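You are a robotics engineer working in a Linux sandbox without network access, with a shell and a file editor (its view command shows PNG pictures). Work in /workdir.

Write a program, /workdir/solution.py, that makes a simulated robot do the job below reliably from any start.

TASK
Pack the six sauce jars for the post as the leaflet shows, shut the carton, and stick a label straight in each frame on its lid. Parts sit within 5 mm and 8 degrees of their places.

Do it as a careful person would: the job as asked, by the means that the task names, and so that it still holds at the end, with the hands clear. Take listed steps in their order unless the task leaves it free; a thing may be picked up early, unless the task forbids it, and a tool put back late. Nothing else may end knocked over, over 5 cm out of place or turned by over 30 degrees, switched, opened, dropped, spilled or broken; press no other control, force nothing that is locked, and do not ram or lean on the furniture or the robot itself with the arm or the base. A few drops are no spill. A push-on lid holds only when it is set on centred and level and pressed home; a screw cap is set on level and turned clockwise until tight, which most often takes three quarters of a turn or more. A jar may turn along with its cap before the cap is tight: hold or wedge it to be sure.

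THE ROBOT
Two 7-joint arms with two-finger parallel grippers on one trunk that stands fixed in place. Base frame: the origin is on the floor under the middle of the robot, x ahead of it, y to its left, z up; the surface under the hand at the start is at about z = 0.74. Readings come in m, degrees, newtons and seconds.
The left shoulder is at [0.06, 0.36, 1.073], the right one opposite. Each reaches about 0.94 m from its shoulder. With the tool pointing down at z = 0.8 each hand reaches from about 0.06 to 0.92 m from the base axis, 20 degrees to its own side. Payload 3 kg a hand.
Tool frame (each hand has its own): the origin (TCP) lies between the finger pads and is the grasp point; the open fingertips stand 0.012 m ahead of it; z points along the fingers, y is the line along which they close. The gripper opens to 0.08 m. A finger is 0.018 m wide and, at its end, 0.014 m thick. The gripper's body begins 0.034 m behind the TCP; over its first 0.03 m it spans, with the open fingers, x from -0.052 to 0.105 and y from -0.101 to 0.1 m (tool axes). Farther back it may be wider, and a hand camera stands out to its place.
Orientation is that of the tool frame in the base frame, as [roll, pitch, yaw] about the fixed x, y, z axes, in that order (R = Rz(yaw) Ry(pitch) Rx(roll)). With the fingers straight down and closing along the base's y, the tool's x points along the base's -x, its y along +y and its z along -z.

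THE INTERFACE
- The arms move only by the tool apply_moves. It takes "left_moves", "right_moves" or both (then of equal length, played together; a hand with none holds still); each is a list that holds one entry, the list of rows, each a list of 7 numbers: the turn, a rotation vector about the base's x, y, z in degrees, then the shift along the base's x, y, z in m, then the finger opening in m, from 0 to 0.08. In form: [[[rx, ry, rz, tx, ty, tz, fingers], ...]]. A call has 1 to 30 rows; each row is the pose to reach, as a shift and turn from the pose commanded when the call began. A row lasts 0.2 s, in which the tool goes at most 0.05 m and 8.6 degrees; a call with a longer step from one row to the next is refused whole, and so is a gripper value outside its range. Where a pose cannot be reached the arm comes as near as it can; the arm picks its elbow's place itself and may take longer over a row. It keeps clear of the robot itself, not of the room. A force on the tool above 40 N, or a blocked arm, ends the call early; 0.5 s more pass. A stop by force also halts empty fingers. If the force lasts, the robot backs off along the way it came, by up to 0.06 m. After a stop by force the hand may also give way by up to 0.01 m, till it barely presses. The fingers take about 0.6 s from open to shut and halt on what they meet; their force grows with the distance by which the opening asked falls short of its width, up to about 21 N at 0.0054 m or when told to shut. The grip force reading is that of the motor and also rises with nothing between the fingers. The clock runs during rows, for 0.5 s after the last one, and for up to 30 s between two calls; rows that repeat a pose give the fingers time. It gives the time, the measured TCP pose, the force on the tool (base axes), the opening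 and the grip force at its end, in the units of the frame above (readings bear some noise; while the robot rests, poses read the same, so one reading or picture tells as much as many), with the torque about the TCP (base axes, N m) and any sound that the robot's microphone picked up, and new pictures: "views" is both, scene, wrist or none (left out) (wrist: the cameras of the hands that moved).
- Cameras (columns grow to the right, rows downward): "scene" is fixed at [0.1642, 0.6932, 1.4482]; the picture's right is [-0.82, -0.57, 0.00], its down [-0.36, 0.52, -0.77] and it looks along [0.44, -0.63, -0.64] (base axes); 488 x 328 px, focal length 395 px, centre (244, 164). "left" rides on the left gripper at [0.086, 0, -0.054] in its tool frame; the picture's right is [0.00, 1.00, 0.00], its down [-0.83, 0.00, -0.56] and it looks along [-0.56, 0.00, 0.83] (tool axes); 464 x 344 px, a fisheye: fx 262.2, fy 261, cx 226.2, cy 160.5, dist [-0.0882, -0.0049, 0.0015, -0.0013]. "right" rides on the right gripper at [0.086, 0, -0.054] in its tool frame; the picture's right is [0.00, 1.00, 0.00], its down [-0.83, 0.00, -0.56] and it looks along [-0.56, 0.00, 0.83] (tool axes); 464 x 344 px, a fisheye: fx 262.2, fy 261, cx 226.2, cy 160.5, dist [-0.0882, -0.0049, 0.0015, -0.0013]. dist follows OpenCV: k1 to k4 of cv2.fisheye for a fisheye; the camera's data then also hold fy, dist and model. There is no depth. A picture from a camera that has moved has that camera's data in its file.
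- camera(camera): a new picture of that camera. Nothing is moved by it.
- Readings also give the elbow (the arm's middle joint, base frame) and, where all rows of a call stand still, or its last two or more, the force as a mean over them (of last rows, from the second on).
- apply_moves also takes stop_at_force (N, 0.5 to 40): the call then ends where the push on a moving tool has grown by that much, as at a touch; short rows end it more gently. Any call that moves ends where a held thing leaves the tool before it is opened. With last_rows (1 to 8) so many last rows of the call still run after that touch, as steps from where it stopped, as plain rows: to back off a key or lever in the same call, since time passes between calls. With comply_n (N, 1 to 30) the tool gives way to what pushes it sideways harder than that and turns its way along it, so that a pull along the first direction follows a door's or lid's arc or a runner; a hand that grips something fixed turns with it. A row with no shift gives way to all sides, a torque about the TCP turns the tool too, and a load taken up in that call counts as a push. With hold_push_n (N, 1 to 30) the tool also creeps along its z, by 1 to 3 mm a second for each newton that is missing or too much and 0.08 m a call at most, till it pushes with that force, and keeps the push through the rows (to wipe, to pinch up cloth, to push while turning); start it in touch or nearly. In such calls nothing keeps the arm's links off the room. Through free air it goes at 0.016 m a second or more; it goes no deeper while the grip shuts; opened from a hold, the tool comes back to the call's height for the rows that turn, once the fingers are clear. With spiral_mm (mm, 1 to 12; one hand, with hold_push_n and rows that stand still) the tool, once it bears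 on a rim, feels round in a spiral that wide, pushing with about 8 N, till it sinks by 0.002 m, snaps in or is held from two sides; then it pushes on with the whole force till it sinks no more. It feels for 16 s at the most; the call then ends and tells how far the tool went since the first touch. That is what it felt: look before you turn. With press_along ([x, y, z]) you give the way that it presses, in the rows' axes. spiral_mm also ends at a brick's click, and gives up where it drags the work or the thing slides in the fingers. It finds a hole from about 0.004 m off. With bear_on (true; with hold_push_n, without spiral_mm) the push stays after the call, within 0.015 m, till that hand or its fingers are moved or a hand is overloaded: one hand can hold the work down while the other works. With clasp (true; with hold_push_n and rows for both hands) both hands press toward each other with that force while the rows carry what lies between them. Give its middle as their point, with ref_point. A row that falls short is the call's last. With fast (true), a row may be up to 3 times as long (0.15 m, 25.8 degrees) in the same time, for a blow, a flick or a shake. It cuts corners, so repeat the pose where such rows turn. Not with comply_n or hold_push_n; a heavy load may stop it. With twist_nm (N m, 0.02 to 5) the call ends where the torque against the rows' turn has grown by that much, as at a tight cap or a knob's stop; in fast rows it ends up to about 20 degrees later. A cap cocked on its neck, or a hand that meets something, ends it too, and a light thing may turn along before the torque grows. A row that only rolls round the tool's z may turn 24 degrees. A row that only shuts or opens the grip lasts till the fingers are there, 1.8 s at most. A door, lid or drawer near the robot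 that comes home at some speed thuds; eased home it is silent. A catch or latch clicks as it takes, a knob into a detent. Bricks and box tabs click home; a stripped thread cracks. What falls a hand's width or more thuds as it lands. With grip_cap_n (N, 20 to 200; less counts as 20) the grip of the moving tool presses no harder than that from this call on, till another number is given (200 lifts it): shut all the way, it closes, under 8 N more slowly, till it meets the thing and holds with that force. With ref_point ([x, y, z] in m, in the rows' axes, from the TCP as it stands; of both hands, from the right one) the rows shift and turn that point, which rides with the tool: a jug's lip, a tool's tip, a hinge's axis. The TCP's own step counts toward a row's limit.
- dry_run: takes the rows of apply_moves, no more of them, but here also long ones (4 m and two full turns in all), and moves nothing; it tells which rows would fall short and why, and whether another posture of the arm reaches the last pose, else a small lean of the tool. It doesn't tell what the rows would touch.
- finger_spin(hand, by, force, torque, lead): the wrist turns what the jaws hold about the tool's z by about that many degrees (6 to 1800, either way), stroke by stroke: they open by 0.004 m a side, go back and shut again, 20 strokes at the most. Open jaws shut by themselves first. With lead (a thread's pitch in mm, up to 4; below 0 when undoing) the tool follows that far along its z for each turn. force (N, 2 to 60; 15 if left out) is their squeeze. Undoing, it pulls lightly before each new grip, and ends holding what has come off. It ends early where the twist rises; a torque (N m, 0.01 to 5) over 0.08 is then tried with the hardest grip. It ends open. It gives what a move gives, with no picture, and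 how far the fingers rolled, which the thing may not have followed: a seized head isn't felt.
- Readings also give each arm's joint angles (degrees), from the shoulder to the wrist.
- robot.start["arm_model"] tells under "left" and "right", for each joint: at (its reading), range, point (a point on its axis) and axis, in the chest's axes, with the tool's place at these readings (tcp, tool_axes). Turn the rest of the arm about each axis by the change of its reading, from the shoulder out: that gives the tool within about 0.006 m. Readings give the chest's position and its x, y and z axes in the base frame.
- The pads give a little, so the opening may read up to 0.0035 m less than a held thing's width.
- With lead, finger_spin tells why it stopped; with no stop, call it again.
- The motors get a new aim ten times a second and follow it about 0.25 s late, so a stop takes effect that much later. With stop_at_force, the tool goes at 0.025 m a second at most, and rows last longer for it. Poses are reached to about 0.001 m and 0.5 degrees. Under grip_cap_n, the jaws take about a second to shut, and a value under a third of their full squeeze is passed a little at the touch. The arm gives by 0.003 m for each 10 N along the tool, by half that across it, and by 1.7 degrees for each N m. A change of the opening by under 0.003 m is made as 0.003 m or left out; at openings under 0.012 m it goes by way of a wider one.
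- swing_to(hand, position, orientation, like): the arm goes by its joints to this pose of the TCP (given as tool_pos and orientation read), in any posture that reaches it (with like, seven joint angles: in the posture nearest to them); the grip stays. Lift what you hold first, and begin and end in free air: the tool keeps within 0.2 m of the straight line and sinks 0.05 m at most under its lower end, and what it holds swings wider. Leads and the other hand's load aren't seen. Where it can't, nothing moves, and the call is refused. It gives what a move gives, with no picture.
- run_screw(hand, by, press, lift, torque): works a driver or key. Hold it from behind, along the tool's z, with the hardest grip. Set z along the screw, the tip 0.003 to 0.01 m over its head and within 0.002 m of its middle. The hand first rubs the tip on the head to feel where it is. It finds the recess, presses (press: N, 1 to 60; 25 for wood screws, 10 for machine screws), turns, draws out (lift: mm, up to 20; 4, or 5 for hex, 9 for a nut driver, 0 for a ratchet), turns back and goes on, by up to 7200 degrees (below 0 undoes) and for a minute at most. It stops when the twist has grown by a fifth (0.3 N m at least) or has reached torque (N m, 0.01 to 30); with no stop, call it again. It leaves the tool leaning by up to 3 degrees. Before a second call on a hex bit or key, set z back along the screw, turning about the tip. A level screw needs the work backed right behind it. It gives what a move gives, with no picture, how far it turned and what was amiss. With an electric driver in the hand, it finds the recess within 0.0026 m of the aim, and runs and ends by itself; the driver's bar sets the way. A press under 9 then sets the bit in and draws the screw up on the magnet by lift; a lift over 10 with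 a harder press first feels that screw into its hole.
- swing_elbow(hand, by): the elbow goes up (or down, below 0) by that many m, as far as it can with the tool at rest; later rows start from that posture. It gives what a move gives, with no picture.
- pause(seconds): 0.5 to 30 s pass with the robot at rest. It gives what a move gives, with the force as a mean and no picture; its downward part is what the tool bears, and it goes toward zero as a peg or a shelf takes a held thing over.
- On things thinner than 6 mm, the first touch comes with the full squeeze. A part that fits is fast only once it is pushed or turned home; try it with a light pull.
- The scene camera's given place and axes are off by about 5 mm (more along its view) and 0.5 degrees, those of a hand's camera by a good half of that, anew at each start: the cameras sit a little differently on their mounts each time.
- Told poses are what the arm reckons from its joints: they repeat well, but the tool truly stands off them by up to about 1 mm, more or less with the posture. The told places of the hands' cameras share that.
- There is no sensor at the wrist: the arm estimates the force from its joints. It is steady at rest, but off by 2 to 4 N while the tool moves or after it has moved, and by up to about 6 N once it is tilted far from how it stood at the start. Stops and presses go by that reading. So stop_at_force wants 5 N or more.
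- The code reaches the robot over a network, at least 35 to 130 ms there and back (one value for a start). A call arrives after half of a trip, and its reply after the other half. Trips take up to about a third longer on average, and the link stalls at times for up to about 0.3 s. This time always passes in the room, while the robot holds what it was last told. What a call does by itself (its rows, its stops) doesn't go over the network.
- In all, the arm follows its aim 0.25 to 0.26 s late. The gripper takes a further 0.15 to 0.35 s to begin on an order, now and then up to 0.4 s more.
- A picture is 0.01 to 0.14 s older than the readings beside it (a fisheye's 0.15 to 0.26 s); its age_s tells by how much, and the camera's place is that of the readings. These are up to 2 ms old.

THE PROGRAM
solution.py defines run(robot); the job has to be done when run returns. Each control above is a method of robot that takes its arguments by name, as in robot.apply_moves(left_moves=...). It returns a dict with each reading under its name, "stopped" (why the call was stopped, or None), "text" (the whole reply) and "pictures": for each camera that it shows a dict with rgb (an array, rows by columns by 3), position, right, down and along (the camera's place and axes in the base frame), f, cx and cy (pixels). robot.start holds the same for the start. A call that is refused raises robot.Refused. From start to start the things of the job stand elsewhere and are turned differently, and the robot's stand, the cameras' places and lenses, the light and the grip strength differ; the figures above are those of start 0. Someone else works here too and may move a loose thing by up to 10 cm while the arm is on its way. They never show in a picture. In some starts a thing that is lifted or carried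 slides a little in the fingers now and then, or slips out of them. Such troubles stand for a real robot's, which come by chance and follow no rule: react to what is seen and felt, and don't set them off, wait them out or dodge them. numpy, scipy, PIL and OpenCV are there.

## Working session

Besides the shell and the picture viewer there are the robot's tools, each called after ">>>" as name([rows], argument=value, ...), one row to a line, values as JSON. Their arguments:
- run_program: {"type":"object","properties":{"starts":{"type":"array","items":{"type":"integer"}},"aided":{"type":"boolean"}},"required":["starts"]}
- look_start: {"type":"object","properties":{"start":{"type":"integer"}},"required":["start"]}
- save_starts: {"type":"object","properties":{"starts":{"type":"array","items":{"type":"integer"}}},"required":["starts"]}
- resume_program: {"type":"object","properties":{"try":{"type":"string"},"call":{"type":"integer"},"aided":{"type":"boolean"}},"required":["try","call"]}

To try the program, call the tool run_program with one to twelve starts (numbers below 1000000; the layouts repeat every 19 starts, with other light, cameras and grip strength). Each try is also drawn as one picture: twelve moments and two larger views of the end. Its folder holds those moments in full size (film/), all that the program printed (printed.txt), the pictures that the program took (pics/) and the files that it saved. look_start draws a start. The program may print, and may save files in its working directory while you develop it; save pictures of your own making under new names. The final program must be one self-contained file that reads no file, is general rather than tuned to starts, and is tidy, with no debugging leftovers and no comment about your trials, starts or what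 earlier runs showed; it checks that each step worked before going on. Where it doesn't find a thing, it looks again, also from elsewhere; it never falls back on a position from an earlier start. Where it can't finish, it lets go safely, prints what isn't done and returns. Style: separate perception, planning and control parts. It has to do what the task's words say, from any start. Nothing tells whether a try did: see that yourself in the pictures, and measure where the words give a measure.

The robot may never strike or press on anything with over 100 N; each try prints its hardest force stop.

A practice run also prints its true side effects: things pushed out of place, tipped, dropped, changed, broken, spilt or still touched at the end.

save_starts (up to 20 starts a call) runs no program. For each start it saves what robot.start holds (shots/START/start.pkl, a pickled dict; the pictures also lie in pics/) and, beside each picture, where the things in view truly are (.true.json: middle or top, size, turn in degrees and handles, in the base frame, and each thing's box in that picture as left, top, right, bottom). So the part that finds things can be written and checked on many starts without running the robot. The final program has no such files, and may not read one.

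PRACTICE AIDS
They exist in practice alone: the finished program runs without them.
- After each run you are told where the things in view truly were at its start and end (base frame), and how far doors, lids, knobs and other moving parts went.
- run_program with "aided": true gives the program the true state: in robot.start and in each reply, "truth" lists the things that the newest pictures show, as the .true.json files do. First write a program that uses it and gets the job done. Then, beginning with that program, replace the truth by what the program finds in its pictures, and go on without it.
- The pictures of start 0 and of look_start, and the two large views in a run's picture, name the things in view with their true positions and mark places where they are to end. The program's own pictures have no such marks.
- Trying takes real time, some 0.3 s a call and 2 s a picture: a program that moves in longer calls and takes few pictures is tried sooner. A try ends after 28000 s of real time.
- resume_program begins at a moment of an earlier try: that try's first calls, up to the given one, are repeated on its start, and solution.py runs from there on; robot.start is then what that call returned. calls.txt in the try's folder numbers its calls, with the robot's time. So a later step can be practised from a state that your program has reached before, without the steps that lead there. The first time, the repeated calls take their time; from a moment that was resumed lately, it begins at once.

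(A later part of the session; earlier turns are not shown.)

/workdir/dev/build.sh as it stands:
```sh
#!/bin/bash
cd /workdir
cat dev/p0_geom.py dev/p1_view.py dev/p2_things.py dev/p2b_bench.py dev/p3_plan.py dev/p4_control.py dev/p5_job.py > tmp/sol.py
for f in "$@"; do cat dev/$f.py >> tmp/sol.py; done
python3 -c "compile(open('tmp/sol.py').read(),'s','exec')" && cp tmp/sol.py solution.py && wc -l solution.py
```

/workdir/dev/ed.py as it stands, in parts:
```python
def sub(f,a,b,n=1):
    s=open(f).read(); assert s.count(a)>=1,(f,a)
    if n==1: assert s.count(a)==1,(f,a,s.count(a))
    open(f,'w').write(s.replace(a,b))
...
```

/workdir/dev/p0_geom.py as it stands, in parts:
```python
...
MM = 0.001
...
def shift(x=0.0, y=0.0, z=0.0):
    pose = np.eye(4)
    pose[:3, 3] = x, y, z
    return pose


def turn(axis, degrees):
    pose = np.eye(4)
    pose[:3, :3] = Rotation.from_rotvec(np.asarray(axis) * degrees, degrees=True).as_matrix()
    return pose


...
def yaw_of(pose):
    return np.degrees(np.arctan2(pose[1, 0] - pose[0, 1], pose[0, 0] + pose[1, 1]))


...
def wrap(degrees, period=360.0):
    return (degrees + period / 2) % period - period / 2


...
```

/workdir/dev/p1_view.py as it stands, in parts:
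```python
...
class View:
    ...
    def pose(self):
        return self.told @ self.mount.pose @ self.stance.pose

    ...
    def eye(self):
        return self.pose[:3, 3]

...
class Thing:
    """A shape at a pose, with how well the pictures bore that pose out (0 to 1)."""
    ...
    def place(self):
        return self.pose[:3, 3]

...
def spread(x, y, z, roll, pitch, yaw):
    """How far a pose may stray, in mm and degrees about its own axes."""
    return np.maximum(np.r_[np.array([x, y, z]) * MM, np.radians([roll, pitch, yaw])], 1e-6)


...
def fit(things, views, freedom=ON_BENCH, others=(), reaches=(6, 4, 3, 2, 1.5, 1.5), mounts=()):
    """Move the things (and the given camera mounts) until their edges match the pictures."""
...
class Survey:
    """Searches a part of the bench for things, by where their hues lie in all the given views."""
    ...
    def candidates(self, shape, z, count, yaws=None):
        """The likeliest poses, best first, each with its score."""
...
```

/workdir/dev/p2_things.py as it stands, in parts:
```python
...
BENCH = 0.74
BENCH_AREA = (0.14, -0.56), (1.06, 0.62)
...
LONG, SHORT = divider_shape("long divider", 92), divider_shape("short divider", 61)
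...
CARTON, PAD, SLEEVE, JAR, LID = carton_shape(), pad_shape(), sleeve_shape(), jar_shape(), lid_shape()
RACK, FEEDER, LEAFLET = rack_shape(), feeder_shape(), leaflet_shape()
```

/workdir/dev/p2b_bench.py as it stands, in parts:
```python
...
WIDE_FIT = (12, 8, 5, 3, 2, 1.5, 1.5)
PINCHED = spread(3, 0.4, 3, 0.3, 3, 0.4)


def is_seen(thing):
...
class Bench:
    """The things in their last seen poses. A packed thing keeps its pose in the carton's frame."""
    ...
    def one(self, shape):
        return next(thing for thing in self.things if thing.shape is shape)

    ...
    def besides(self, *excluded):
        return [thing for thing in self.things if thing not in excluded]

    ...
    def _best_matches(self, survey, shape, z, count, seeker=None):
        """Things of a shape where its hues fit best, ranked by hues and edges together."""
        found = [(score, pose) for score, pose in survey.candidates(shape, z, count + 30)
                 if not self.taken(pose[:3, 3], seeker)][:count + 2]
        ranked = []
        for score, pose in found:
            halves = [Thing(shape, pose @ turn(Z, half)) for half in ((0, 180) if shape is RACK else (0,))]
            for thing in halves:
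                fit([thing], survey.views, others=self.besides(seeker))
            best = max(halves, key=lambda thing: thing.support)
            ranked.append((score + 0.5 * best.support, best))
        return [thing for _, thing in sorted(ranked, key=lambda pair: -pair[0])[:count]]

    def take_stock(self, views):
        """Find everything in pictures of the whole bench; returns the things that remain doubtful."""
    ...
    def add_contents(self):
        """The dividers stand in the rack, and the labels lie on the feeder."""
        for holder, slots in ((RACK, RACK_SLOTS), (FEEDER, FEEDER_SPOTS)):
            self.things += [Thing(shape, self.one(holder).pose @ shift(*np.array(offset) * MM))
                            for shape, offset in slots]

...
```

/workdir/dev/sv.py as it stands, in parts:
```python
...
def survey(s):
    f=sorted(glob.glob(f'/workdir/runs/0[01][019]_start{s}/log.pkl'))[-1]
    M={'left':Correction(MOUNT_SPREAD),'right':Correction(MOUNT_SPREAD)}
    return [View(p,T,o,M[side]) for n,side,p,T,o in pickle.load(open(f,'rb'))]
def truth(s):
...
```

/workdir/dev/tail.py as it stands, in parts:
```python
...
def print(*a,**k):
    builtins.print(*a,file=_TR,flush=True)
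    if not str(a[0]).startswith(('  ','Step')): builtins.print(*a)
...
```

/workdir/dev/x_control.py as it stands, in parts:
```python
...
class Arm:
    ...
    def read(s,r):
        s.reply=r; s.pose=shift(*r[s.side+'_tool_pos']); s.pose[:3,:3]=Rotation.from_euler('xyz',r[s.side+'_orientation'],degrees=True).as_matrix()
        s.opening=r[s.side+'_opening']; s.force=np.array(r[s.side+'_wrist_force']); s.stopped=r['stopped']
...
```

```bash
cd /workdir; cat dev/p5_job.py dev/tail.py; cat dev/t7.py dev/sv.py dev/env.py dev/ed.py dev/tr.sh dev/see.py
```

```text
# ---------------------------------------------------------------------------
# The job
# ---------------------------------------------------------------------------

TRIES = 5
LOOK_HEIGHT = BENCH + 0.125


class Packer:
    def __init__(self, robot):
        self.arms = {side: Arm(robot, side) for side in SIDES}
        self.bench = Bench()
        self.busy = self.arms["left"]

    def other(self, arm):
        return self.arms[SIDES[arm.side == "left"]]

    # ----- getting about

    def travel(self, arm, goal, opening=WIDE_OPEN):
        """Go by a clear way; empty fingers take the given opening."""
        opening = opening if arm.load is None else None
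        obstacles = Obstacles(self.bench.besides(arm.load))
        route = plan_route(arm.side, arm.aim, goal, arm.columns(opening), obstacles)
        arm.move(*route, pace=CRUISE if arm.load is None else CARRY, opening=opening)

    def rest(self, arm):
        if np.abs(arm.aim - rest_pose(arm.side)).max() > 0.02:
            self.travel(arm, rest_pose(arm.side))

    def use(self, side):
        """The arm on this side, once the other one is out of its way."""
        self.busy = self.arms[side]
        self.rest(self.other(self.busy))
        return self.busy

    # ----- looking

    def sweep(self):
        views = []
        for side in SIDES:
            arm = self.use(side)
            for pose in sweep_poses(side):
                self.travel(arm, pose)
                views.append(arm.look())
        return views

    def view_of(self, arm, place, distance, swing):
        """A list with one picture of a place, or with none if the arm cannot get there."""
        pose = plan_viewpoint(arm.side, place, distance, swing, Obstacles(self.bench.besides(arm.load)))
        if pose is None:
            return []
        self.travel(arm, pose)
        return [arm.look()]

    @staticmethod
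    def views(arm, watcher):
        return [arm.look()] + ([watcher.watch(arm)] if watcher else [])

    def nearer_arm(self, place):
        return self.use(min(SIDES, key=lambda side: abs(np.linalg.norm(place - SHOULDERS[side]) - 0.55)))

    def take_stock(self):
        views = self.sweep()
        for _ in range(3):
            doubtful = self.bench.take_stock(views)
            if not doubtful:
                break
            for thing in doubtful[:3]:
                views += self.view_of(self.nearer_arm(thing.place), thing.place, 0.28, 0)
        self.bench.add_contents()

    def calibrate(self, side):
        """Learn how the hand's camera sits, from pictures of the foam pad taken from three sides."""
        arm, pad = self.use(side), self.bench.one(PAD)
        for _ in range(TRIES):
            views = [view for swing in (-70, 0, 70) for view in self.view_of(arm, pad.place, 0.22, swing)]
            before = pad.pose, arm.mount.pose
            fit([pad], views, others=self.bench.things, reaches=WIDE_FIT, mounts=[arm.mount])
            if pad.support > 0.85:
                return
            pad.pose, arm.mount.pose = before
            self.locate(arm, pad)
        raise Unfinished(f"the {side} camera could not be calibrated")

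    def locate(self, arm, thing):
        """Find a thing from where the arm is, else from elsewhere. Returns the picture if the first one did."""
        view = arm.look()
        if self.bench.confirm(thing, [view]) or self.bench.search(thing, [view], 0.15):
            return view
        for swing in (0, -60, 60):
            views = self.view_of(arm, thing.place, 0.32, swing)
            if views and (self.bench.confirm(thing, views) or self.bench.search(thing, views, 0.22)):
                return None
        if arm.load is None and self.bench.search(thing, self.sweep(), 1.0):
            return None
        raise Unfinished(f"the {thing.shape.name} cannot be found")

    def post_watcher(self, arm, base):
        """Bring the other hand's camera to where it sees the arm's load over the base."""
        watcher = self.other(arm)
        pose = plan_watch(watcher.side, hand_as_thing(arm.pose, arm.opening), arm.load, base, self.bench.things)
        if pose is not None:
            with contextlib.suppress(Setback):      # a view from short of that pose will do
                self.travel(watcher, pose)
        return watcher

    def locate_under(self, arm, thing, watcher):
        """Find the thing over which an arm holds its load; returns the pictures that show it."""
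        views = self.views(arm, watcher)
        if self.bench.confirm(thing, views) or self.bench.search(thing, views, 0.15):
            return views
        self.rest(arm)
        self.locate(self.other(arm), thing)
        raise Setback(f"the {thing.shape.name} was hidden or has been moved")

    # ----- taking and placing

    def approach(self, thing, goal):
        """Bring a hand over a thing, for a grasp that also suits its goal; returns the arm, the grasp and a picture."""
        way, view = HANDLING[thing.shape], None
        for _ in range(TRIES):
            plan = plan_transfer(thing, goal, self.bench.besides(thing), self.busy.side)
            if plan is None:
                raise Unfinished(f"no hand can bring the {thing.shape.name} to its place")
            arm = self.use(plan.side)
            tool = thing.pose @ turn(Z, plan.turn) @ plan.grasp
            above = raised(tool, max(LOOK_HEIGHT - tool[2, 3], 0.06))
            if view is not None and flat_distance(arm.pose, above) < 0.02 and (arm.pose[:3, 0] @ above[:3, 0]) > 0.8:
                thing.pose = thing.pose @ turn(Z, plan.turn)
                arm.move(above, raised(tool, 0.028), pace=CARRY)
                return arm, plan.grasp, view
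            self.travel(arm, above, way.approach)
            view = self.locate(arm, thing)
            for moved in self.bench.review([view], thing.place) if view else []:
                with contextlib.suppress(Unfinished):
                    self.locate(arm, moved)
        raise Setback(f"the {thing.shape.name} does not stay in one place")

    def pick(self, thing, goal):
        """Take a thing and lift it a little; returns the arm."""
        way = HANDLING[thing.shape]
        arm, tool_in_part, view = self.approach(thing, goal)
        before, views = thing.pose, [arm.look()]
        if not self.bench.confirm(thing, views) or flat_distance(before, thing.pose) > 4 * MM:
            raise Setback(f"the {thing.shape.name} is no longer under the hand")
        self.bench.confirm(thing, views + [view])
        tool = thing.pose @ tool_in_part
        if not arm.move(raised(tool, 0.026), tool, pace=SLOW, guard=7):
            raise Setback(f"the fingers met something at the {thing.shape.name}")
        arm.set_fingers(way.squeeze)
        if not arm.take(thing, inverse(tool_in_part), way.width):
            raise Setback(f"the fingers did not get hold of the {thing.shape.name}")
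        arm.move(raised(arm.aim, 0.02), pace=SLOW)
        return arm

    def carry(self, arm, base, seat):
        """Bring the held part high over its seat; returns the part's turn there, and the watching arm if any."""
        part, way = arm.load, HANDLING[arm.load.shape]
        cost, angle = best_turn(arm.side, base.pose @ seat, inverse(arm.grip), way.turns, way.release,
                                Obstacles(self.bench.besides(part)))
        if not np.isfinite(cost):
            raise Setback(f"the hand cannot bring the {part.shape.name} to its place")
        self.rest(self.other(arm))
        over = base.pose @ seat @ turn(Z, angle)
        clear = max(apply(thing.pose, thing.shape.tops)[:, 2].max() for thing in [base, *self.bench.packed]) + 0.016
        self.travel(arm, raised(over, clear - over[2, 3]) @ inverse(arm.grip))
        return turn(Z, angle), self.post_watcher(arm, self.bench.one(CARTON)) if way.watched else None

    def aim(self, arm, base, seat):
        """Bring the held part right over the mouth of its seat, by pictures that show both."""
        part, way = arm.load, HANDLING[arm.load.shape]
        turned, watcher = self.carry(arm, base, seat)
        for attempt in range(8):
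            views = self.locate_under(arm, self.bench.one(CARTON), watcher)
            if not self.bench.fit_held(part, base, views, arm.pose @ arm.pinch):
                raise Setback(f"the {part.shape.name} cannot be seen over its place")
            arm.grip = inverse(arm.pose) @ part.pose
            over = raised(base.pose @ seat @ turned, way.mouth + 0.006)
            aside, high, lean = misfit(part.shape, part.pose, over)
            if aside < way.play * (1 + attempt / 4) and high < 4 * MM and lean < 2:
                return turned, watcher
            if aside > 15 * MM:
                turned, watcher = self.carry(arm, base, seat)
            elif not arm.move(*(raised(over, up) @ inverse(arm.grip) for up in (max(high, 0) / 2, 0)), pace=SLOW, guard=7):
                break
        raise Setback(f"the {part.shape.name} cannot be lined up with its place")

    def insert(self, arm, base, seat):
        """Lower the held part till it is home, let go, and see that it sits there."""
        part, way = arm.load, HANDLING[arm.load.shape]
        turned, watcher = self.aim(arm, base, seat)
        path = [base.pose @ seat @ step @ turned @ inverse(arm.grip) for step in way_in(part.shape)]
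        arm.move(*path, pace=CREEP, guard=way.push)
        if arm.pose[2, 3] - path[-1][2, 3] > 5 * MM:
            arm.move(raised(arm.pose, way.mouth + 0.012 - (arm.pose[2, 3] - path[-1][2, 3])), pace=SLOW)
            raise Setback(f"the {part.shape.name} does not go in")
        arm.let_go(way.release)
        arm.move(raised(arm.aim, 0.06), pace=(0.008, 2))
        part.pose = base.pose @ seat @ turned
        seen = self.bench.fit_seated(part, base, self.views(arm, watcher))
        aside, high, lean = misfit(part.shape, part.pose, base.pose @ seat @ turned)
        if not seen or aside > 4.5 * MM or high > 4 * MM:
            raise Setback(f"the {part.shape.name} does not sit in its place")
        part.pose = upright(*part.place[:2], (base.pose @ seat)[2, 3], yaw_of(part.pose))
        self.bench.mark_packed(part)

    def back_off(self, arm):
        """After a setback: rise clear with what is still held, or with open fingers."""
        if arm.load is not None and not arm.holds():
            lost = arm.load
            arm.unload()
            lost.pose = upright(*lost.place[:2], arm.source[2, 3], yaw_of(lost.pose))
        if arm.load is None and arm.opening < 0.05:
            arm.set_fingers(min(arm.opening + 0.014, WIDE_OPEN))
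        arm.move(raised(arm.pose, max(LOOK_HEIGHT - arm.pose[2, 3], 0.01)), pace=SLOW)

    def pack(self, shape, seat, base=None):
        """Put the nearest loose thing of a shape at its seat in the carton."""
        carton = self.bench.one(CARTON)
        base = base or carton
        part = min(self.bench.loose(shape), key=lambda thing: flat_distance(thing.pose, carton.pose))
        for _ in range(TRIES):
            try:
                self.insert(self.busy if self.busy.load else self.pick(part, base.pose @ seat), base, seat)
                return part
            except Setback as setback:
                print(f"Trying again: {setback}.")
                self.back_off(self.busy)
        raise Unfinished(f"the {shape.name} could not be put in its place")

    # ----- labels

    def peel(self, label, frame):
        feeder = self.bench.one(FEEDER)
        others = self.bench.besides(feeder, *self.bench.loose(ADDRESS), *self.bench.loose(FRAGILE))
        for _ in range(TRIES):
            moves = plan_label(label, frame, others)
            if moves is None:
                raise Unfinished(f"no hand can reach the {label.shape.name}")
            arm, before = self.use(moves.side), label.pose
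            self.travel(arm, label.pose @ moves.under_tab(0, moves.JAW, 14, 50), moves.JAW * MM)
            if self.locate(arm, label) and flat_distance(before, label.pose) < 6 * MM:
                break
        start, jaw, slope = label.pose, moves.JAW, moves.slope
        if not arm.move(*(start @ moves.under_tab(0, jaw, back, up) for back, up in ((14, 45), (14, 0), (2, 0))),
                        pace=SLOW, guard=7):
            raise Setback(f"the fingers met something at the {label.shape.name}")
        bend = slope - 10
        arm.move(*(start @ moves.under_tab(angle, jaw) for angle in np.arange(10, bend + 1, 5)), pace=(0.003, 2))
        arm.move_fingers([start @ moves.under_tab(bend + more, gap) for more, gap in ((2, 36), (4, 28), (5, 20), (5, 20))], 0.02)
        arm.move_fingers([start @ moves.under_tab(bend + more, gap) for more, gap in ((7, 10), (10, 0), (10, 0), (10, 0))], 0.0)
        arm.set_fingers(0.0)
        if not arm.take(label, moves.grip, (0.0002, 0.002)):
            raise Setback(f"the fingers did not get hold of the {label.shape.name}")
        arm.move(*(start @ moves.peeled(angle) for angle in np.arange(10, slope + 1, 5)),
                 start @ moves.peeled(slope, 30), pace=(0.004, 2))
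        return arm, moves.for_laying()

    def lay(self, arm, moves, offset):
        label, lid = arm.load, self.bench.one(LID)
        self.travel(arm, lid.pose @ offset @ moves.peeled(moves.slope, 20))
        watcher = self.post_watcher(arm, lid)
        self.locate_under(arm, lid, watcher)
        frame = lid.pose @ offset
        arm.move(*(frame @ moves.peeled(moves.slope, up) for up in (12, 0)),
                 *(frame @ moves.peeled(angle) for angle in (55, 45, 35, 25, 15, 8)), pace=(0.004, 2))
        arm.move(frame @ moves.peeled(0, -4), pace=(0.001, 1), guard=7)
        pressed = inverse(frame) @ arm.pose
        arm.unload()
        arm.move(arm.aim)
        arm.move_fingers([frame @ moves.letting_go(0, 0) @ pressed] * 3, 0.014)
        arm.move(frame @ moves.letting_go(10, 4) @ pressed, pace=(0.002, 1))
        arm.move(*(frame @ moves.letting_go(30, up) @ pressed for up in (12, 45)), pace=(0.004, 1))
        for third in (1, 0, -1):
            arm.move(frame @ moves.dab(third, 25), frame @ moves.dab(third, 6), pace=CARRY, opening=0.0)
            arm.move(frame @ moves.dab(third, -6), pace=CREEP, guard=10)
            arm.move(frame @ moves.dab(third, 25), pace=SLOW)
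        arm.move(frame @ moves.dab(0, 60), pace=CARRY)
        label.pose = frame
        views = self.views(arm, watcher)
        self.bench.confirm(lid, views)
        self.bench.confirm(label, views)
        self.bench.mark_packed(label)

    def stick(self, shape, offset):
        label, lid = self.bench.one(shape), self.bench.one(LID)
        arm, moves = self.peel(label, lid.pose @ offset)
        self.lay(arm, moves, offset)

    def withdraw(self):
        """Set down whatever is still held, and take both hands clear."""
        for arm in (self.other(self.busy), self.busy):
            try:
                if arm.load is not None and arm.holds():
                    tool = arm.source @ inverse(arm.grip)
                    self.travel(arm, raised(tool, 0.04))
                    arm.move(raised(tool, -0.002), pace=SLOW, guard=7)
                    arm.let_go(min(arm.opening + 0.014, WIDE_OPEN))
                self.back_off(arm)
                self.rest(arm)
            except Setback as setback:
                print(f"The {arm.side} hand could not withdraw, as {setback}.")

    # ----- the leaflet's steps

    def steps(self):
        """Does the job; yields the name of each step before it begins."""
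        yield "finding the things"
        self.take_stock()
        for side in reversed(SIDES):
            self.calibrate(side)
        yield "the foam pad"
        self.pack(PAD, PAD_SEAT)
        yield "the long divider"
        self.pack(LONG, LONG_SEAT)
        yield "the short dividers"
        for seat in SHORT_SEATS:
            self.pack(SHORT, seat)
        yield "the net sleeves"
        sleeves = [self.pack(SLEEVE, seat) for seat in CELL_SEATS]
        yield "the jars"
        for sleeve in sleeves:
            self.pack(JAR, np.eye(4), sleeve)
        yield "the lid"
        self.pack(LID, LID_SEAT)
        yield "the labels"
        for shape, offset in LABEL_FRAMES:
            self.stick(shape, offset)


def run(robot):
    packer, step = Packer(robot), None
    try:
        for step in packer.steps():
            print(f"Step: {step}.")
        print("The parcel is packed, shut and labelled.")
    except (Setback, Unfinished) as trouble:
        print(f"Not done: {step} and what follows, as {trouble}.")
    packer.withdraw()


# ---- development logging ----
import pickle, time, sys
import builtins
_TR=open('trace.txt','w')
def print(*a,**k):
    builtins.print(*a,file=_TR,flush=True)
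    if not str(a[0]).startswith(('  ','Step')): builtins.print(*a)
_LOG=[]; _T={'t':0.0,'truth':{}}
def _desc(T):
    e=Rotation.from_matrix(T[:3,:3]).as_euler('xyz',degrees=True)
    return '[%.1f %.1f %.1f | %.1f %.1f %.1f]'%(*(T[:3,3]*1000),*e)
def _caller(n=2):
    f=sys._getframe(n); out=[]
    while f and len(out)<3:
        if not f.f_code.co_name.startswith(('_','<')): out.append(f.f_code.co_name)
        f=f.f_back
    return '<'.join(out)
_play0=Arm._play
def _play(self,poses,openings,**kw):
    rb=self.robot; box={}
    class R:
        def apply_moves(s,**k):
            box['r']=rb.apply_moves(**k); _T['n']=_T.get('n',0)+1; return box['r']
    self.robot=R()
    try: _play0(self,poses,openings,**kw)
    finally:
        self.robot=rb
        if 'r' in box:
            r=box['r']; s=self.side; _T['t']=r['t']
            extra=[l[:170] for l in r['text'].split('\n') if l and not l.startswith(('left_','right_','t:','chest','stops so far','truth','left joints allow','right joints allow'))]
            print(f"  #{_T['n']} t{r['t']} {s[0]} {_caller()} n{len(poses)} {_desc(self.pose)} e{np.round((self.pose[:3,3]-poses[-1][:3,3])*1000,1).tolist()} F{r[s+'_wrist_force']} op{self.opening} gf{self.squeeze} el{np.round(r[s+'_elbow'],2).tolist()} {extra or ''}")
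Arm._play=_play
_look0=Arm.look
def _look(self):
    r=self.robot.camera(camera=self.side); _T['n']=_T.get('n',0)+1
    v=View(r['pictures'][self.side],self.pose,self.opening,self.mount); v.index=len(_LOG)
    P=_T.get('packer')
    _LOG.append((_caller(),self.side,r['pictures'][self.side],self.pose,self.opening,self.mount.pose.copy(),[(t.shape.name,t.pose.copy(),None if t.look is t.shape else np.abs(t.look.points[:,1]).max()/np.abs(t.shape.points[:,1]).max()) for t in P.bench.things],r.get('truth')))
    if r.get('truth'): _T['truth']=r['truth']
    print(f"  #{_T['n']} PIC {v.index} {self.side[0]} {_caller()}")
    return v
Arm.look=_look
def _true(thing):
    name={'carton':'jar carton','lid':'carton lid'}.get(thing.shape.name,thing.shape.name)
    c=[t for t in _T['truth'] or [] if t['name']==name and 'centre' in t]
    if not c: return ''
    mid=apply(thing.pose,[0,0,{'lid':0.051}.get(thing.shape.name,thing.shape.tops[:,2].max()/2)])
    t=min(c,key=lambda t:np.linalg.norm(np.array(t['centre'])-mid))
    return ' TRUE-est %s yaw %.1f'%(np.round((np.array(t['centre'])-mid)*1000,1).tolist(),wrap(t.get('yaw',0)-yaw_of(thing.pose),180) if thing.shape.period else 0)
def _wrap(name):
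    f=getattr(Bench,name)
    def g(self,thing,*a,**k):
        before=thing.pose.copy(); r=f(self,thing,*a,**k)
        if _caller().startswith('review') and r and flat_distance(before,thing.pose)<0.005: return r
        for t in [thing]+([a[0]] if name=='fit_pair' else []):
            print(f"    {name} {t.shape.name} -> {r} sup {t.support:.2f}/{t.marks_seen} {_desc(t.pose)}"+(f" moved {_desc(inverse(before)@t.pose)}" if t is thing else '')+_true(t))
        return r
    setattr(Bench,name,g)
for _n in ('confirm','search','fit_pair'): _wrap(_n)
_misfit0=misfit
def misfit(shape,pose,wanted):
    r=_misfit0(shape,pose,wanted); print(f"    misfit {shape.name} {_caller()} aside {r[0]*1000:.1f} high {r[1]*1000:.1f} lean {r[2]:.1f} {_desc(inverse(wanted)@pose)}"); return r
_init0=Packer.__init__
def _init(self,robot): _init0(self,robot); _T['packer']=self
Packer.__init__=_init
_cal0=Packer.calibrate
def _cal(self,side):
    if side=='right':
        for t in self.bench.things: print('    stock',t.shape.name,f'{t.support:.2f}',_desc(t.pose))
    _cal0(self,side); print('    mount',side,_desc(self.arms[side].mount.pose),self.bench.one(PAD).support)
Packer.calibrate=_cal
def _state(P):
    th=P.bench.things
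    return dict(things=[(t.shape.name,t.pose) for t in th],packed={th.index(t):o for t,o in P.bench.packed.items()},
                arms={s:(a.mount.pose,a.aim,a.asked) for s,a in P.arms.items()},busy=P.busy.side)
_STATES={}
def _mark(name):
    f=getattr(Packer,name)
    def g(self,*a,**k):
        _STATES[_T.get('n',0)]=(name,a[0].name,_state(self)); print(f"  STATE after call {_T.get('n',0)}: {name} {a[0].name}")
        return f(self,*a,**k)
    setattr(Packer,name,g)
_mark('pack'); _mark('stick')
_run0=run
def run(robot):
    np.set_printoptions(legacy='1.25',suppress=True)
    try: _run0(robot)
    except Exception:
        import traceback; print(traceback.format_exc()[-900:])
    finally: pickle.dump(_LOG,open('log.pkl','wb')); pickle.dump(_STATES,open('states.pkl','wb')); print('cpu',time.process_time())
exec(open('dev/sv.py').read())
import time
out={}
for s in map(int,sys.argv[1:]):
    V=survey(s); T=truth(s); t0=time.time(); S=Survey(V,*BENCH_AREA); line=f'{s:2d}'; W={}
    def inside(p,th,m): 
        q=apply(inverse(th.pose),p); return (np.abs(q[:2])<np.abs(th.shape.tops[:,:2]).max(0)+m).all()
    for sh,n,yaws in ((LID,1,None),(CARTON,1,None),(PAD,1,None),(RACK,1,None),(FEEDER,1,None),(LEAFLET,1,np.arange(-135,-44,3.)),(SLEEVE,6,None),(JAR,6,None)):
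        c=[(sc,p) for sc,p in S.candidates(sh,BENCH,n+30,yaws) if not any(inside(p[:3,3],t,0.02) for k in ('lid','carton') for t in W.get(k,[]))]
        W[sh.name]=[Thing(sh,p) for sc,p in c[:n]]
        if sh is PAD:
            fit([W[k][0] for k in ('lid','carton','foam pad')],V,mounts=[V[0].mount,V[1].mount]); S=Survey(V,*BENCH_AREA)
        if sh is RACK: 
            t=Thing(sh,c[1][1]); fit([t],V[2:],reaches=(5,3,2,1.5))
            line+=' rack %.2f %.2f/%.2f'%(c[0][0],c[1][0],t.support)+str(t.place[:2].round(2))
    al=[t for v in W.values() for t in v]
    for k,ts in W.items():
        if not len(ts[0].shape.points): continue
        for t in ts: fit([t],V[2:],others=al,reaches=(5,3,2,1.5))
        tn={'carton':'jar carton','lid':'carton lid','rack':'short divider'}.get(k,k); e=[]
        for c,yaw in T.get(tn,[])[:1 if k=='rack' else 9]:
            t=min(ts,key=lambda t:np.linalg.norm(t.place[:2]-c[:2])); e.append((np.linalg.norm(t.place[:2]-c[:2])*1000,abs(wrap(yaw_of(t.pose)-yaw,t.shape.period)) if t.shape.period else 0))
        line+=' | %s %.2f'%(k[:5],min(t.support for t in ts))+(' %.0f/%.0f'%tuple(np.max(e,0)) if e else '')
    r=W['rack'][0].pose; f=W['label feeder'][0].pose
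    W['long divider']=[Thing(LONG,r@shift(0,.042,.007))]; W['short divider']=[Thing(SHORT,r@shift(0,y,.007)) for y in (0,-.042)]
    W['fragile label']=[Thing(FRAGILE,f@shift(.04,0,.086))]; W['address label']=[Thing(ADDRESS,f@shift(-.04,0,.086))]
    print(line); out[s]={k:[t.pose for t in v] for k,v in W.items()}
pickle.dump(out,open('tmp/world%s.pkl'%sys.argv[1],'wb'))
exec(open("/workdir/dev/env.py").read())
np.set_printoptions(legacy='1.25',suppress=True,precision=3)
def survey(s):
    f=sorted(glob.glob(f'/workdir/runs/0[01][019]_start{s}/log.pkl'))[-1]
    M={'left':Correction(MOUNT_SPREAD),'right':Correction(MOUNT_SPREAD)}
    return [View(p,T,o,M[side]) for n,side,p,T,o in pickle.load(open(f,'rb'))]
def truth(s):
    out={}
    for f in glob.glob(f'/workdir/shots/{s}/pics/*.true.json'):
        j=json.load(open(f))
        if isinstance(j,dict): j=j.get('things')
        for t in j or []:
            m=t['centre']
            L=out.setdefault(t['name'],[])
            if not any(np.linalg.norm(np.array(m)-a[0])<0.01 for a in L): L.append((np.array(m),t['yaw']))
    return out
import os
for _n in ('p0_geom','p1_view','p2_things','p2b_bench','p3_plan','p4_control','p5_job','tools'):
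    _f=f'/workdir/dev/{_n}.py'
    if os.path.exists(_f): exec(compile(open(_f).read(),_f,'exec'))
def sub(f,a,b,n=1):
    s=open(f).read(); assert s.count(a)>=1,(f,a)
    if n==1: assert s.count(a)==1,(f,a,s.count(a))
    open(f,'w').write(s.replace(a,b))
G='dev/p0_geom.py'; V='dev/p1_view.py'; T='dev/p2_things.py'; B='dev/p2b_bench.py'; P='dev/p3_plan.py'; C='dev/p4_control.py'; J='dev/p5_job.py'

def between(f,a,b,new):
    s=open(f).read(); assert s.count(a)==1,(f,a,s.count(a)); i=s.index(a); j=s.index(b,i) if b else len(s); open(f,'w').write(s[:i]+new+s[j:])
#!/bin/bash
# tr.sh RUN FROM TO : trace lines from call FROM to call TO, shortened
awk -v a=$2 -v b=$3 '{ if (match($0,/^  #[0-9]+/)) n=substr($0,4,RLENGTH-3)+0; if (n>=a && n<=b) print }' /workdir/runs/$1/trace.txt | sed -E 's/ el\[[^]]*\]//; s/, /,/g; s/^ +//; s/<pack(<steps)?//; s/move<//; s/move_fingers<//; s/-0\.0([] ,])/0\1/g; s/([[ ,])0\.0([] ,])/\10\2/g; s/-?1(79\.[7-9]|80\.0) /180 /; s/ -> None//; s/foam pad/pad/; s/ divider//; s/net sleeve/sleeve/; s/sauce jar/jar/' | grep -v "^#[0-9]* PIC.* watch" | cut -c1-${4:-190}
# see.py RUN scale idx...  draws the believed things (as of the next picture when idx ends with +) on logged pictures
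exec(open('dev/sv.py').read())
SH={s.name:s for s in (CARTON,PAD,RACK,SLEEVE,JAR,LID,FEEDER,LEAFLET,LONG,SHORT,FRAGILE,ADDRESS)}
def load(run): return pickle.load(open(glob.glob(f'/workdir/runs/{run}/log.pkl')[0],'rb'))
def view_at(L,i):
    n,side,p,T,o,m,ths,tr=L[i]; M=Correction(MOUNT_SPREAD); M.pose=m; return View(p,T,o,M)
def things_at(L,i):
    out=[]
    for n,p,*f in L[i][6]:
        out.append(Thing(SH[n],p.copy()))
        if f and f[0]: out[-1].look=SH[n].squeezed(f[0]*(SH[n].soft_width or 1)*MM)
    return out
if __name__=='__main__' and sys.argv[0].endswith('see.py'):
    L=load(sys.argv[1]); sc=float(sys.argv[2]); ims=[]
    for a in sys.argv[3:]:
        i=int(a.rstrip('+-')); v=view_at(L,i); ths=[] if a.endswith('-') else things_at(L,min(i+a.count('+'),len(L)-1))
        im=draw(v,[t for t in ths if len(t.shape.points) and t.shape not in (RACK,FEEDER)],ths,scale=2,crop=False)
        im=cv2.resize(im,None,fx=sc/2,fy=sc/2,interpolation=cv2.INTER_AREA)
        cv2.putText(im,f'{i} {L[i][0]} {L[i][1][0]}',(5,16),0,0.5,(0,255,255),1); ims.append(im)
    sheet(ims,'tmp/a.png',1900)
```

```bash
cd /workdir; cat > dev/t11.py <<'EOF'
exec(open('dev/sv.py').read())
import time
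out={}
for s in map(int,sys.argv[1:]):
    V=survey(s); T=truth(s); t0=time.time(); b=Bench(); d=b.take_stock(V); b.add_contents()
    line=f'{s:2d} {time.time()-t0:.0f}s doubt {[t.shape.name for t in d]}'
    for sh in (LID,CARTON,PAD,RACK,FEEDER,SLEEVE,JAR):
        ts=[t for t in b.things if t.shape is sh]; k=sh.name
        tn={'carton':'jar carton','lid':'carton lid','rack':'short divider'}.get(k,k); e=[]
        cand=ts if sh is not RACK else [t for t in b.things if t.shape is SHORT]
        for c,yaw in T.get(tn,[]):
            t=min(cand,key=lambda t:np.linalg.norm(t.place[:2]-c[:2])); e.append((np.linalg.norm(t.place[:2]-c[:2])*1000,abs(wrap(yaw_of(t.pose)-yaw,t.shape.period)) if t.shape.period else 0))
        line+=' | %s %.2f'%(k[:5],min(t.support for t in ts))+(' %.0f/%.0f'%tuple(np.max(e,0)) if e else '')
    print(line,flush=True)
    pickle.dump([(t.shape.name,t.pose) for t in b.things],open(f'tmp/stock{s}.pkl','wb'))
EOF
nproc; (for g in "0 1 2 3 4" "5 6 7 8 9" "10 11 12 13 14" "15 16 17 18"; do OMP_NUM_THREADS=1 python3 dev/t11.py $g & done; wait) 2>&1 | sort -n; cat dev/t9.py | head -50
```

```text
2
 0 24s doubt [] | lid 0.95 | carto 0.95 1/0 | foam  1.00 1/0 | rack 0.81 0/0 | label 1.00 | net s 0.89 1/0 | sauce 0.72 1/0
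 1 28s doubt [] | lid 0.87 | carto 0.92 2/0 | foam  1.00 1/0 | rack 0.80 2/0 | label 0.92 | net s 0.85 2/0 | sauce 0.78 2/0
 2 26s doubt [] | lid 0.93 | carto 0.98 1/0 | foam  1.00 0/0 | rack 0.86 1/0 | label 1.00 | net s 0.70 1/0 | sauce 0.79 1/0
 3 27s doubt [] | lid 0.90 | carto 0.94 1/0 | foam  1.00 1/0 | rack 0.78 1/0 | label 0.99 | net s 0.76 2/0 | sauce 0.81 2/0
 4 27s doubt [] | lid 0.90 | carto 0.98 1/0 | foam  1.00 1/0 | rack 0.77 1/0 | label 1.00 | net s 0.81 1/0 | sauce 0.80 2/0
 5 27s doubt [] | lid 0.95 | carto 0.93 1/0 | foam  1.00 1/0 | rack 0.79 2/0 | label 0.99 | net s 0.73 2/0 | sauce 0.79 2/0
 6 30s doubt [] | lid 0.90 | carto 0.92 1/0 | foam  1.00 0/0 | rack 0.76 1/0 | label 0.96 | net s 0.69 2/0 | sauce 0.75 1/0
 7 28s doubt ['rack'] | lid 0.93 | carto 0.96 2/0 | foam  1.00 2/0 | rack 0.54 47/0 | label 1.00 | net s 0.89 3/0 | sauce 0.74 3/0
 8 29s doubt [] | lid 0.82 | carto 0.92 1/0 | foam  1.00 0/0 | rack 0.80 1/0 | label 0.99 | net s 0.90 1/0 | sauce 0.74 1/0
 9 19s doubt [] | lid 0.88 | carto 0.92 2/0 | foam  1.00 2/0 | rack 0.82 3/0 | label 0.99 | net s 0.86 2/0 | sauce 0.77 2/0
10 28s doubt [] | lid 0.90 | carto 0.97 2/0 | foam  1.00 3/0 | rack 0.83 3/0 | label 0.89 | net s 0.81 3/0 | sauce 0.76 3/0
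11 27s doubt [] | lid 0.91 | carto 0.96 3/0 | foam  1.00 3/0 | rack 0.81 2/1 | label 1.00 | net s 0.83 4/0 | sauce 0.77 4/0
12 29s doubt [] | lid 0.85 | carto 0.94 4/0 | foam  1.00 5/0 | rack 0.79 4/0 | label 0.98 | net s 0.71 4/0 | sauce 0.78 4/0
13 29s doubt [] | lid 0.89 | carto 0.97 2/0 | foam  1.00 2/0 | rack 0.77 2/0 | label 0.79 | net s 0.69 2/0 | sauce 0.75 2/0
14 21s doubt [] | lid 0.90 | carto 0.97 2/0 | foam  1.00 2/0 | rack 0.82 2/0 | label 1.00 | net s 0.83 3/0 | sauce 0.78 2/0
15 28s doubt [] | lid 0.93 | carto 0.96 2/0 | foam  1.00 2/0 | rack 0.81 2/0 | label 0.80 | net s 0.76 2/0 | sauce 0.80 3/0
16 32s doubt [] | lid 0.88 | carto 0.95 0/0 | foam  1.00 1/0 | rack 0.84 1/0 | label 0.84 | net s 0.87 1/0 | sauce 0.76 1/0
17 32s doubt [] | lid 0.87 | carto 0.95 2/0 | foam  1.00 2/0 | rack 0.79 1/0 | label 1.00 | net s 0.83 2/0 | sauce 0.78 3/0
18 30s doubt [] | lid 0.84 | carto 0.92 1/1 | foam  1.00 1/0 | rack 0.83 2/0 | label 1.00 | net s 0.72 1/0 | sauce 0.79 1/0
exec(open('dev/sv.py').read())
import time
W={**pickle.load(open('tmp/world0.pkl','rb')),**pickle.load(open('tmp/world10.pkl','rb'))}
SH={s.name:s for s in (CARTON,PAD,RACK,SLEEVE,JAR,LID,FEEDER,LEAFLET,LONG,SHORT,FRAGILE,ADDRESS)}
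for s in map(int,sys.argv[1:]):
    t0=time.time()
    B=Bench(); B.things=[Thing(SH[k],p) for k,ps in W[s].items() for p in ps if k not in ('long divider','short divider','fragile label','address label')]
    if s==7: B.one(RACK).pose=B.one(RACK).pose@turn(Z,180)
    B.add_contents()
    for sh in (LID,CARTON): B.one(sh).pose=facing_away(B.one(sh).pose)
    C=B.one(CARTON); busy='left'; line=f'{s:2d}'
    for sh,seats in ((PAD,[PAD_SEAT]),(LONG,[LONG_SEAT]),(SHORT,SHORT_SEATS),(SLEEVE,CELL_SEATS),(JAR,CELL_SEATS),(LID,[LID_SEAT])):
        line+=' |'+sh.name[:3]
        for seat in seats:
            th=min(B.loose(sh),key=lambda t:flat_distance(t.pose,C.pose)); goal=C.pose@seat; way=HANDLING[sh]
            p=plan_transfer(th,goal,B.besides(th),busy); busy=p.side if p else busy
            if p is None: line+=' NONE'+str(th.place[:2].round(2))
            else:
                O=Obstacles(B.besides(th)); pick=th.pose@turn(Z,p.turn)@p.grasp
                place=goal@turn(Z,best_turn(p.side,goal,p.grasp,way.turns,way.release,O)[1])@p.grasp
                g1=O.gaps(pick,hand_columns(way.approach)).min()/MM; g2=O.gaps(place,hand_columns(way.release)).min()/MM
                line+=f' {p.side[0]}{min(g1,99):.0f}/{g2:.0f}'
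                if lean_of(p.grasp@DOWN)>1: line+='t%.0f'%lean_of(p.grasp@DOWN)
                if sh in (LONG,SHORT,PAD): line+='(%.0f,%.0f)'%(p.grasp[0,3]/MM,p.grasp[2,3]/MM)
                try:
                    r=plan_route(p.side,raised(pick,0.02),raised(place,way.mouth+0.015),hand_columns(way.squeeze,(sh,inverse(p.grasp))),O)
                    if len(r)>3: line+='V'
                    if r[0][2,3]-pick[2,3]>0.125: line+='H%.0f'%((r[0][2,3]-pick[2,3])/MM)
                except Setback: line+='NOROUTE'
            th.pose=goal; B.mark_packed(th)
    for sh,fr in LABEL_FRAMES:
        l=B.one(sh); r=plan_label(l,B.one(LID).pose@fr,B.besides(l,B.one(FEEDER),B.one(ADDRESS),B.one(FRAGILE))); line+=' '+str(r and (r.slope,r.skew))
    print(line,'%.0fs'%(time.time()-t0))
```

```bash
cd /workdir; cat dev/tools.py; cat > tmp/r7.py <<'EOF'
exec(open('dev/sv.py').read())
V=survey(7); T=truth(7); print(T['short divider'],T['long divider'])
b=Bench(); b.take_stock(V); r=b.one(RACK); print(r.place,yaw_of(r.pose),r.support)
S=Survey(V,*BENCH_AREA)
for sc,p in S.candidates(RACK,BENCH,6): print(sc,p[:3,3],yaw_of(p))
for h in (0,180):
  for dy in (-42,0,42):
    t=Thing(RACK,r.pose@turn(Z,h)@shift(y=dy*MM)); fit([t],V,others=b.besides(r)); print(h,dy,t.place,yaw_of(t.pose),t.support,t.marks_seen)
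EOF
python3 tmp/r7.py
```

```text
import pickle, glob, os, sys, json
def load_parts(*names):
    return '\n'.join(open(f'/workdir/dev/{n}.py').read() for n in names)
def draw(view, things, others=(), scale=3, crop=True, pad=25):
    im=np.clip(view.rgb*110,0,255).astype(np.uint8)[...,::-1].copy()
    im[~view.open]//=2
    im=cv2.resize(im,None,fx=scale,fy=scale,interpolation=cv2.INTER_CUBIC)
    allp=[]
    for t in things:
        P,px,n,tints=t.outline(view,[*things,*others])
        if not len(P): continue
        off,w=find_edges(view,px,n,tints,1.5); allp.append(px)
        for p,o,ww in zip(px,off,w):
            col=(0,255,0) if (ww>0.2 and abs(o)<1) else (0,0,255)
            cv2.circle(im,tuple(np.rint(((p+0.5)*scale-0.5)*16).astype(int)),16,col,-1,cv2.LINE_AA,4)
    if crop and allp:
        a=np.vstack(allp); lo=np.maximum(a.min(0)-pad,0).astype(int)*scale; hi=(a.max(0)+pad).astype(int)*scale
        im=im[lo[1]:hi[1],lo[0]:hi[0]]
    return im[::-1,::-1].copy()
def sheet(ims,out,width=1500):
    rows=[];cur=[];w=0
    for im in ims:
        if cur and w+im.shape[1]>width: rows.append(cur);cur=[];w=0
        cur.append(im);w+=im.shape[1]
    rows.append(cur)
    W=max(sum(i.shape[1] for i in r) for r in rows)
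    o=[]
    for r in rows:
        H=max(i.shape[0] for i in r)
        row=np.hstack([np.pad(i,((0,H-i.shape[0]),(0,0),(0,0))) for i in r])
        o.append(np.pad(row,((0,2),(0,W-row.shape[1]),(0,0))))
    cv2.imwrite(out,np.vstack(o))
CAM_IN_TOOL=np.eye(4); _a=np.radians(34.3)
CAM_IN_TOOL[:3,:3]=np.column_stack([[0,1,0],[-np.cos(_a),0,-np.sin(_a)],[-np.sin(_a),0,np.cos(_a)]]); CAM_IN_TOOL[:3,3]=[0.0863,0,-0.0545]
def view_of(pic,mount,opening=0.08):
    T=shift(*pic['position']); T[:3,:3]=Rotation.from_matrix(np.column_stack([pic['right'],pic['down'],pic['along']])).as_matrix()
    return View(pic,T@inverse(CAM_IN_TOOL),opening,mount)
def desc(T): 
    e=Rotation.from_matrix(T[:3,:3]).as_euler('xyz',degrees=True)
    return '[%.1f %.1f %.1f | %.2f %.2f %.2f]'%(*(T[:3,3]*1000),*e)
def measure(make,params,pose,views,freedom,iters=(5,3,3,2,2,1.5,1.5,1.5),sig=3.0,fixed=()):
    """fit the shape's parameters (mm) and its pose"""
    names=[k for k in params if k not in fixed]; p0=dict(params); params=dict(params)
    th=Thing(make(**params),pose); home=pose.copy()
    for reach in iters:
        A=np.diag(np.r_[freedom**-2.0,np.full(len(names),sig**-2.0)]); b=-np.r_[twist_of(inverse(home)@th.pose)/freedom**2,[(params[k]-p0[k])/sig**2 for k in names]]
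        res=[]
        for v in views:
            P,px,n,tints=th.outline(v)
            if not len(P): continue
            off,w,Jt,Jc=edge_equations(th,v,[],reach)
            # index of visible marks
            full=apply(th.pose,th.shape.points)
            s0=th.shape; tints0=s0.tints.copy(); s0.tints=np.array([str(i) for i in range(len(full))]); idx=th.outline(v)[3].astype(int); s0.tints=tints0
            J=[]
            for k in names:
                s=make(**{**params,k:params[k]+0.1}); d=apply(th.pose,s.points)[idx]-full[idx]
                dr=(np.abs(s.radii)-np.abs(s0.radii))[idx]
                rate=Jt[:,:3]@th.pose[:3,:3].T
                J.append(((rate*d).sum(1)-np.linalg.norm(rate,axis=1)*dr)/0.1)
            J=np.hstack([Jt,np.array(J).T.reshape(len(Jt),-1)]); w=w/(1+(off/(0.45*reach))**2)
            A+=J.T@(J*w[:,None]); b+=J.T@(off*w); res.append(off[w>0.1])
        x=np.linalg.solve(A,b); th.pose=nudged(th.pose,x[:6])
        for k,dv in zip(names,x[6:]): params[k]+=dv
        th.shape=make(**params)
    res=np.concatenate(res); sd=np.sqrt(np.diag(np.linalg.inv(A)))[6:]
    print(desc(th.pose),{k:(round(params[k],2),round(s,2)) for k,s in zip(names,sd)},'rms',res.std().round(2),len(res))
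    return th
[(array([0.369, 0.357, 0.764]), -97.0), (array([0.328, 0.362, 0.764]), -97.0)] [(array([0.411, 0.351, 0.764]), -97.0)]
[0.373 0.376 0.74 ] 82.6740090231051 0.540084388185654
0.632875 [0.554 0.358 0.74 ] 170.0
0.5568239 [0.554 0.187 0.74 ] 9.999999999999998
0.5464796 [0.563 0.115 0.74 ] -175.00000000000003
0.52445227 [0.56  0.154 0.74 ] 95.0
0.4712667 [0.599 0.49  0.74 ] 180.0
0.45377526 [0.374 0.379 0.74 ] 85.0
0 -42 [0.414 0.37  0.74 ] 82.62099745248494 0.3333333333333333 654
0 0 [0.372 0.372 0.74 ] 82.66472364469456 0.5464135021097046 474
0 42 [0.33  0.378 0.74 ] 82.67218001753426 0.3025936599423631 347
180 -42 [0.331 0.38  0.74 ] -97.1267264854978 0.3147632311977716 359
180 0 [0.371 0.363 0.74 ] -97.30955323853362 0.6589958158995816 478
180 42 [0.414 0.367 0.74 ] -97.48553481456554 0.29036827195467424 706
```

```bash
cd /workdir; python3 - <<'EOF'
exec(open('dev/ed.py').read())
sub(B,'''            halves = [Thing(shape, pose @ turn(Z, half)) for half in ((0, 180) if shape is RACK else (0,))]
            for thing in halves:
                fit([thing], survey.views, others=self.besides(seeker))
            best = max(halves, key=lambda thing: thing.support)
''','''            guesses = [Thing(shape, pose @ change) for change in (RACK_GUESSES if shape is RACK else [np.eye(4)])]
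            for thing in guesses:
                fit([thing], survey.views, others=self.besides(seeker))
            best = max(guesses, key=lambda thing: thing.support)
''')
sub(B,'''PINCHED = spread(3, 0.4, 3, 0.3, 3, 0.4)
''','''PINCHED = spread(3, 0.4, 3, 0.3, 3, 0.4)
RACK_GUESSES = [turn(Z, half) @ shift(x * MM) for half in (0, 180) for x in (-18, 0, 18)]   # its hues tell little
''')
EOF
(for g in "7 0 3" "10 16 18"; do OMP_NUM_THREADS=1 python3 dev/t11.py $g & done; wait) 2>&1 | sort -n; dev/build.sh tail
```

```text
 0 15s doubt [] | lid 0.95 | carto 0.95 1/0 | foam  1.00 1/0 | rack 0.81 0/0 | label 1.00 | net s 0.89 1/0 | sauce 0.72 1/0
 3 15s doubt [] | lid 0.90 | carto 0.94 1/0 | foam  1.00 1/0 | rack 0.78 1/0 | label 0.99 | net s 0.76 2/0 | sauce 0.81 2/0
 7 16s doubt [] | lid 0.93 | carto 0.96 2/0 | foam  1.00 2/0 | rack 0.82 3/0 | label 1.00 | net s 0.89 3/0 | sauce 0.74 3/0
10 15s doubt [] | lid 0.90 | carto 0.97 2/0 | foam  1.00 3/0 | rack 0.83 3/0 | label 0.89 | net s 0.81 3/0 | sauce 0.76 3/0
16 15s doubt [] | lid 0.88 | carto 0.95 0/0 | foam  1.00 1/0 | rack 0.84 1/0 | label 0.84 | net s 0.87 1/0 | sauce 0.76 1/0
18 15s doubt [] | lid 0.84 | carto 0.92 1/1 | foam  1.00 1/0 | rack 0.83 2/0 | label 1.00 | net s 0.72 1/0 | sauce 0.79 1/0
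1708 solution.py
```

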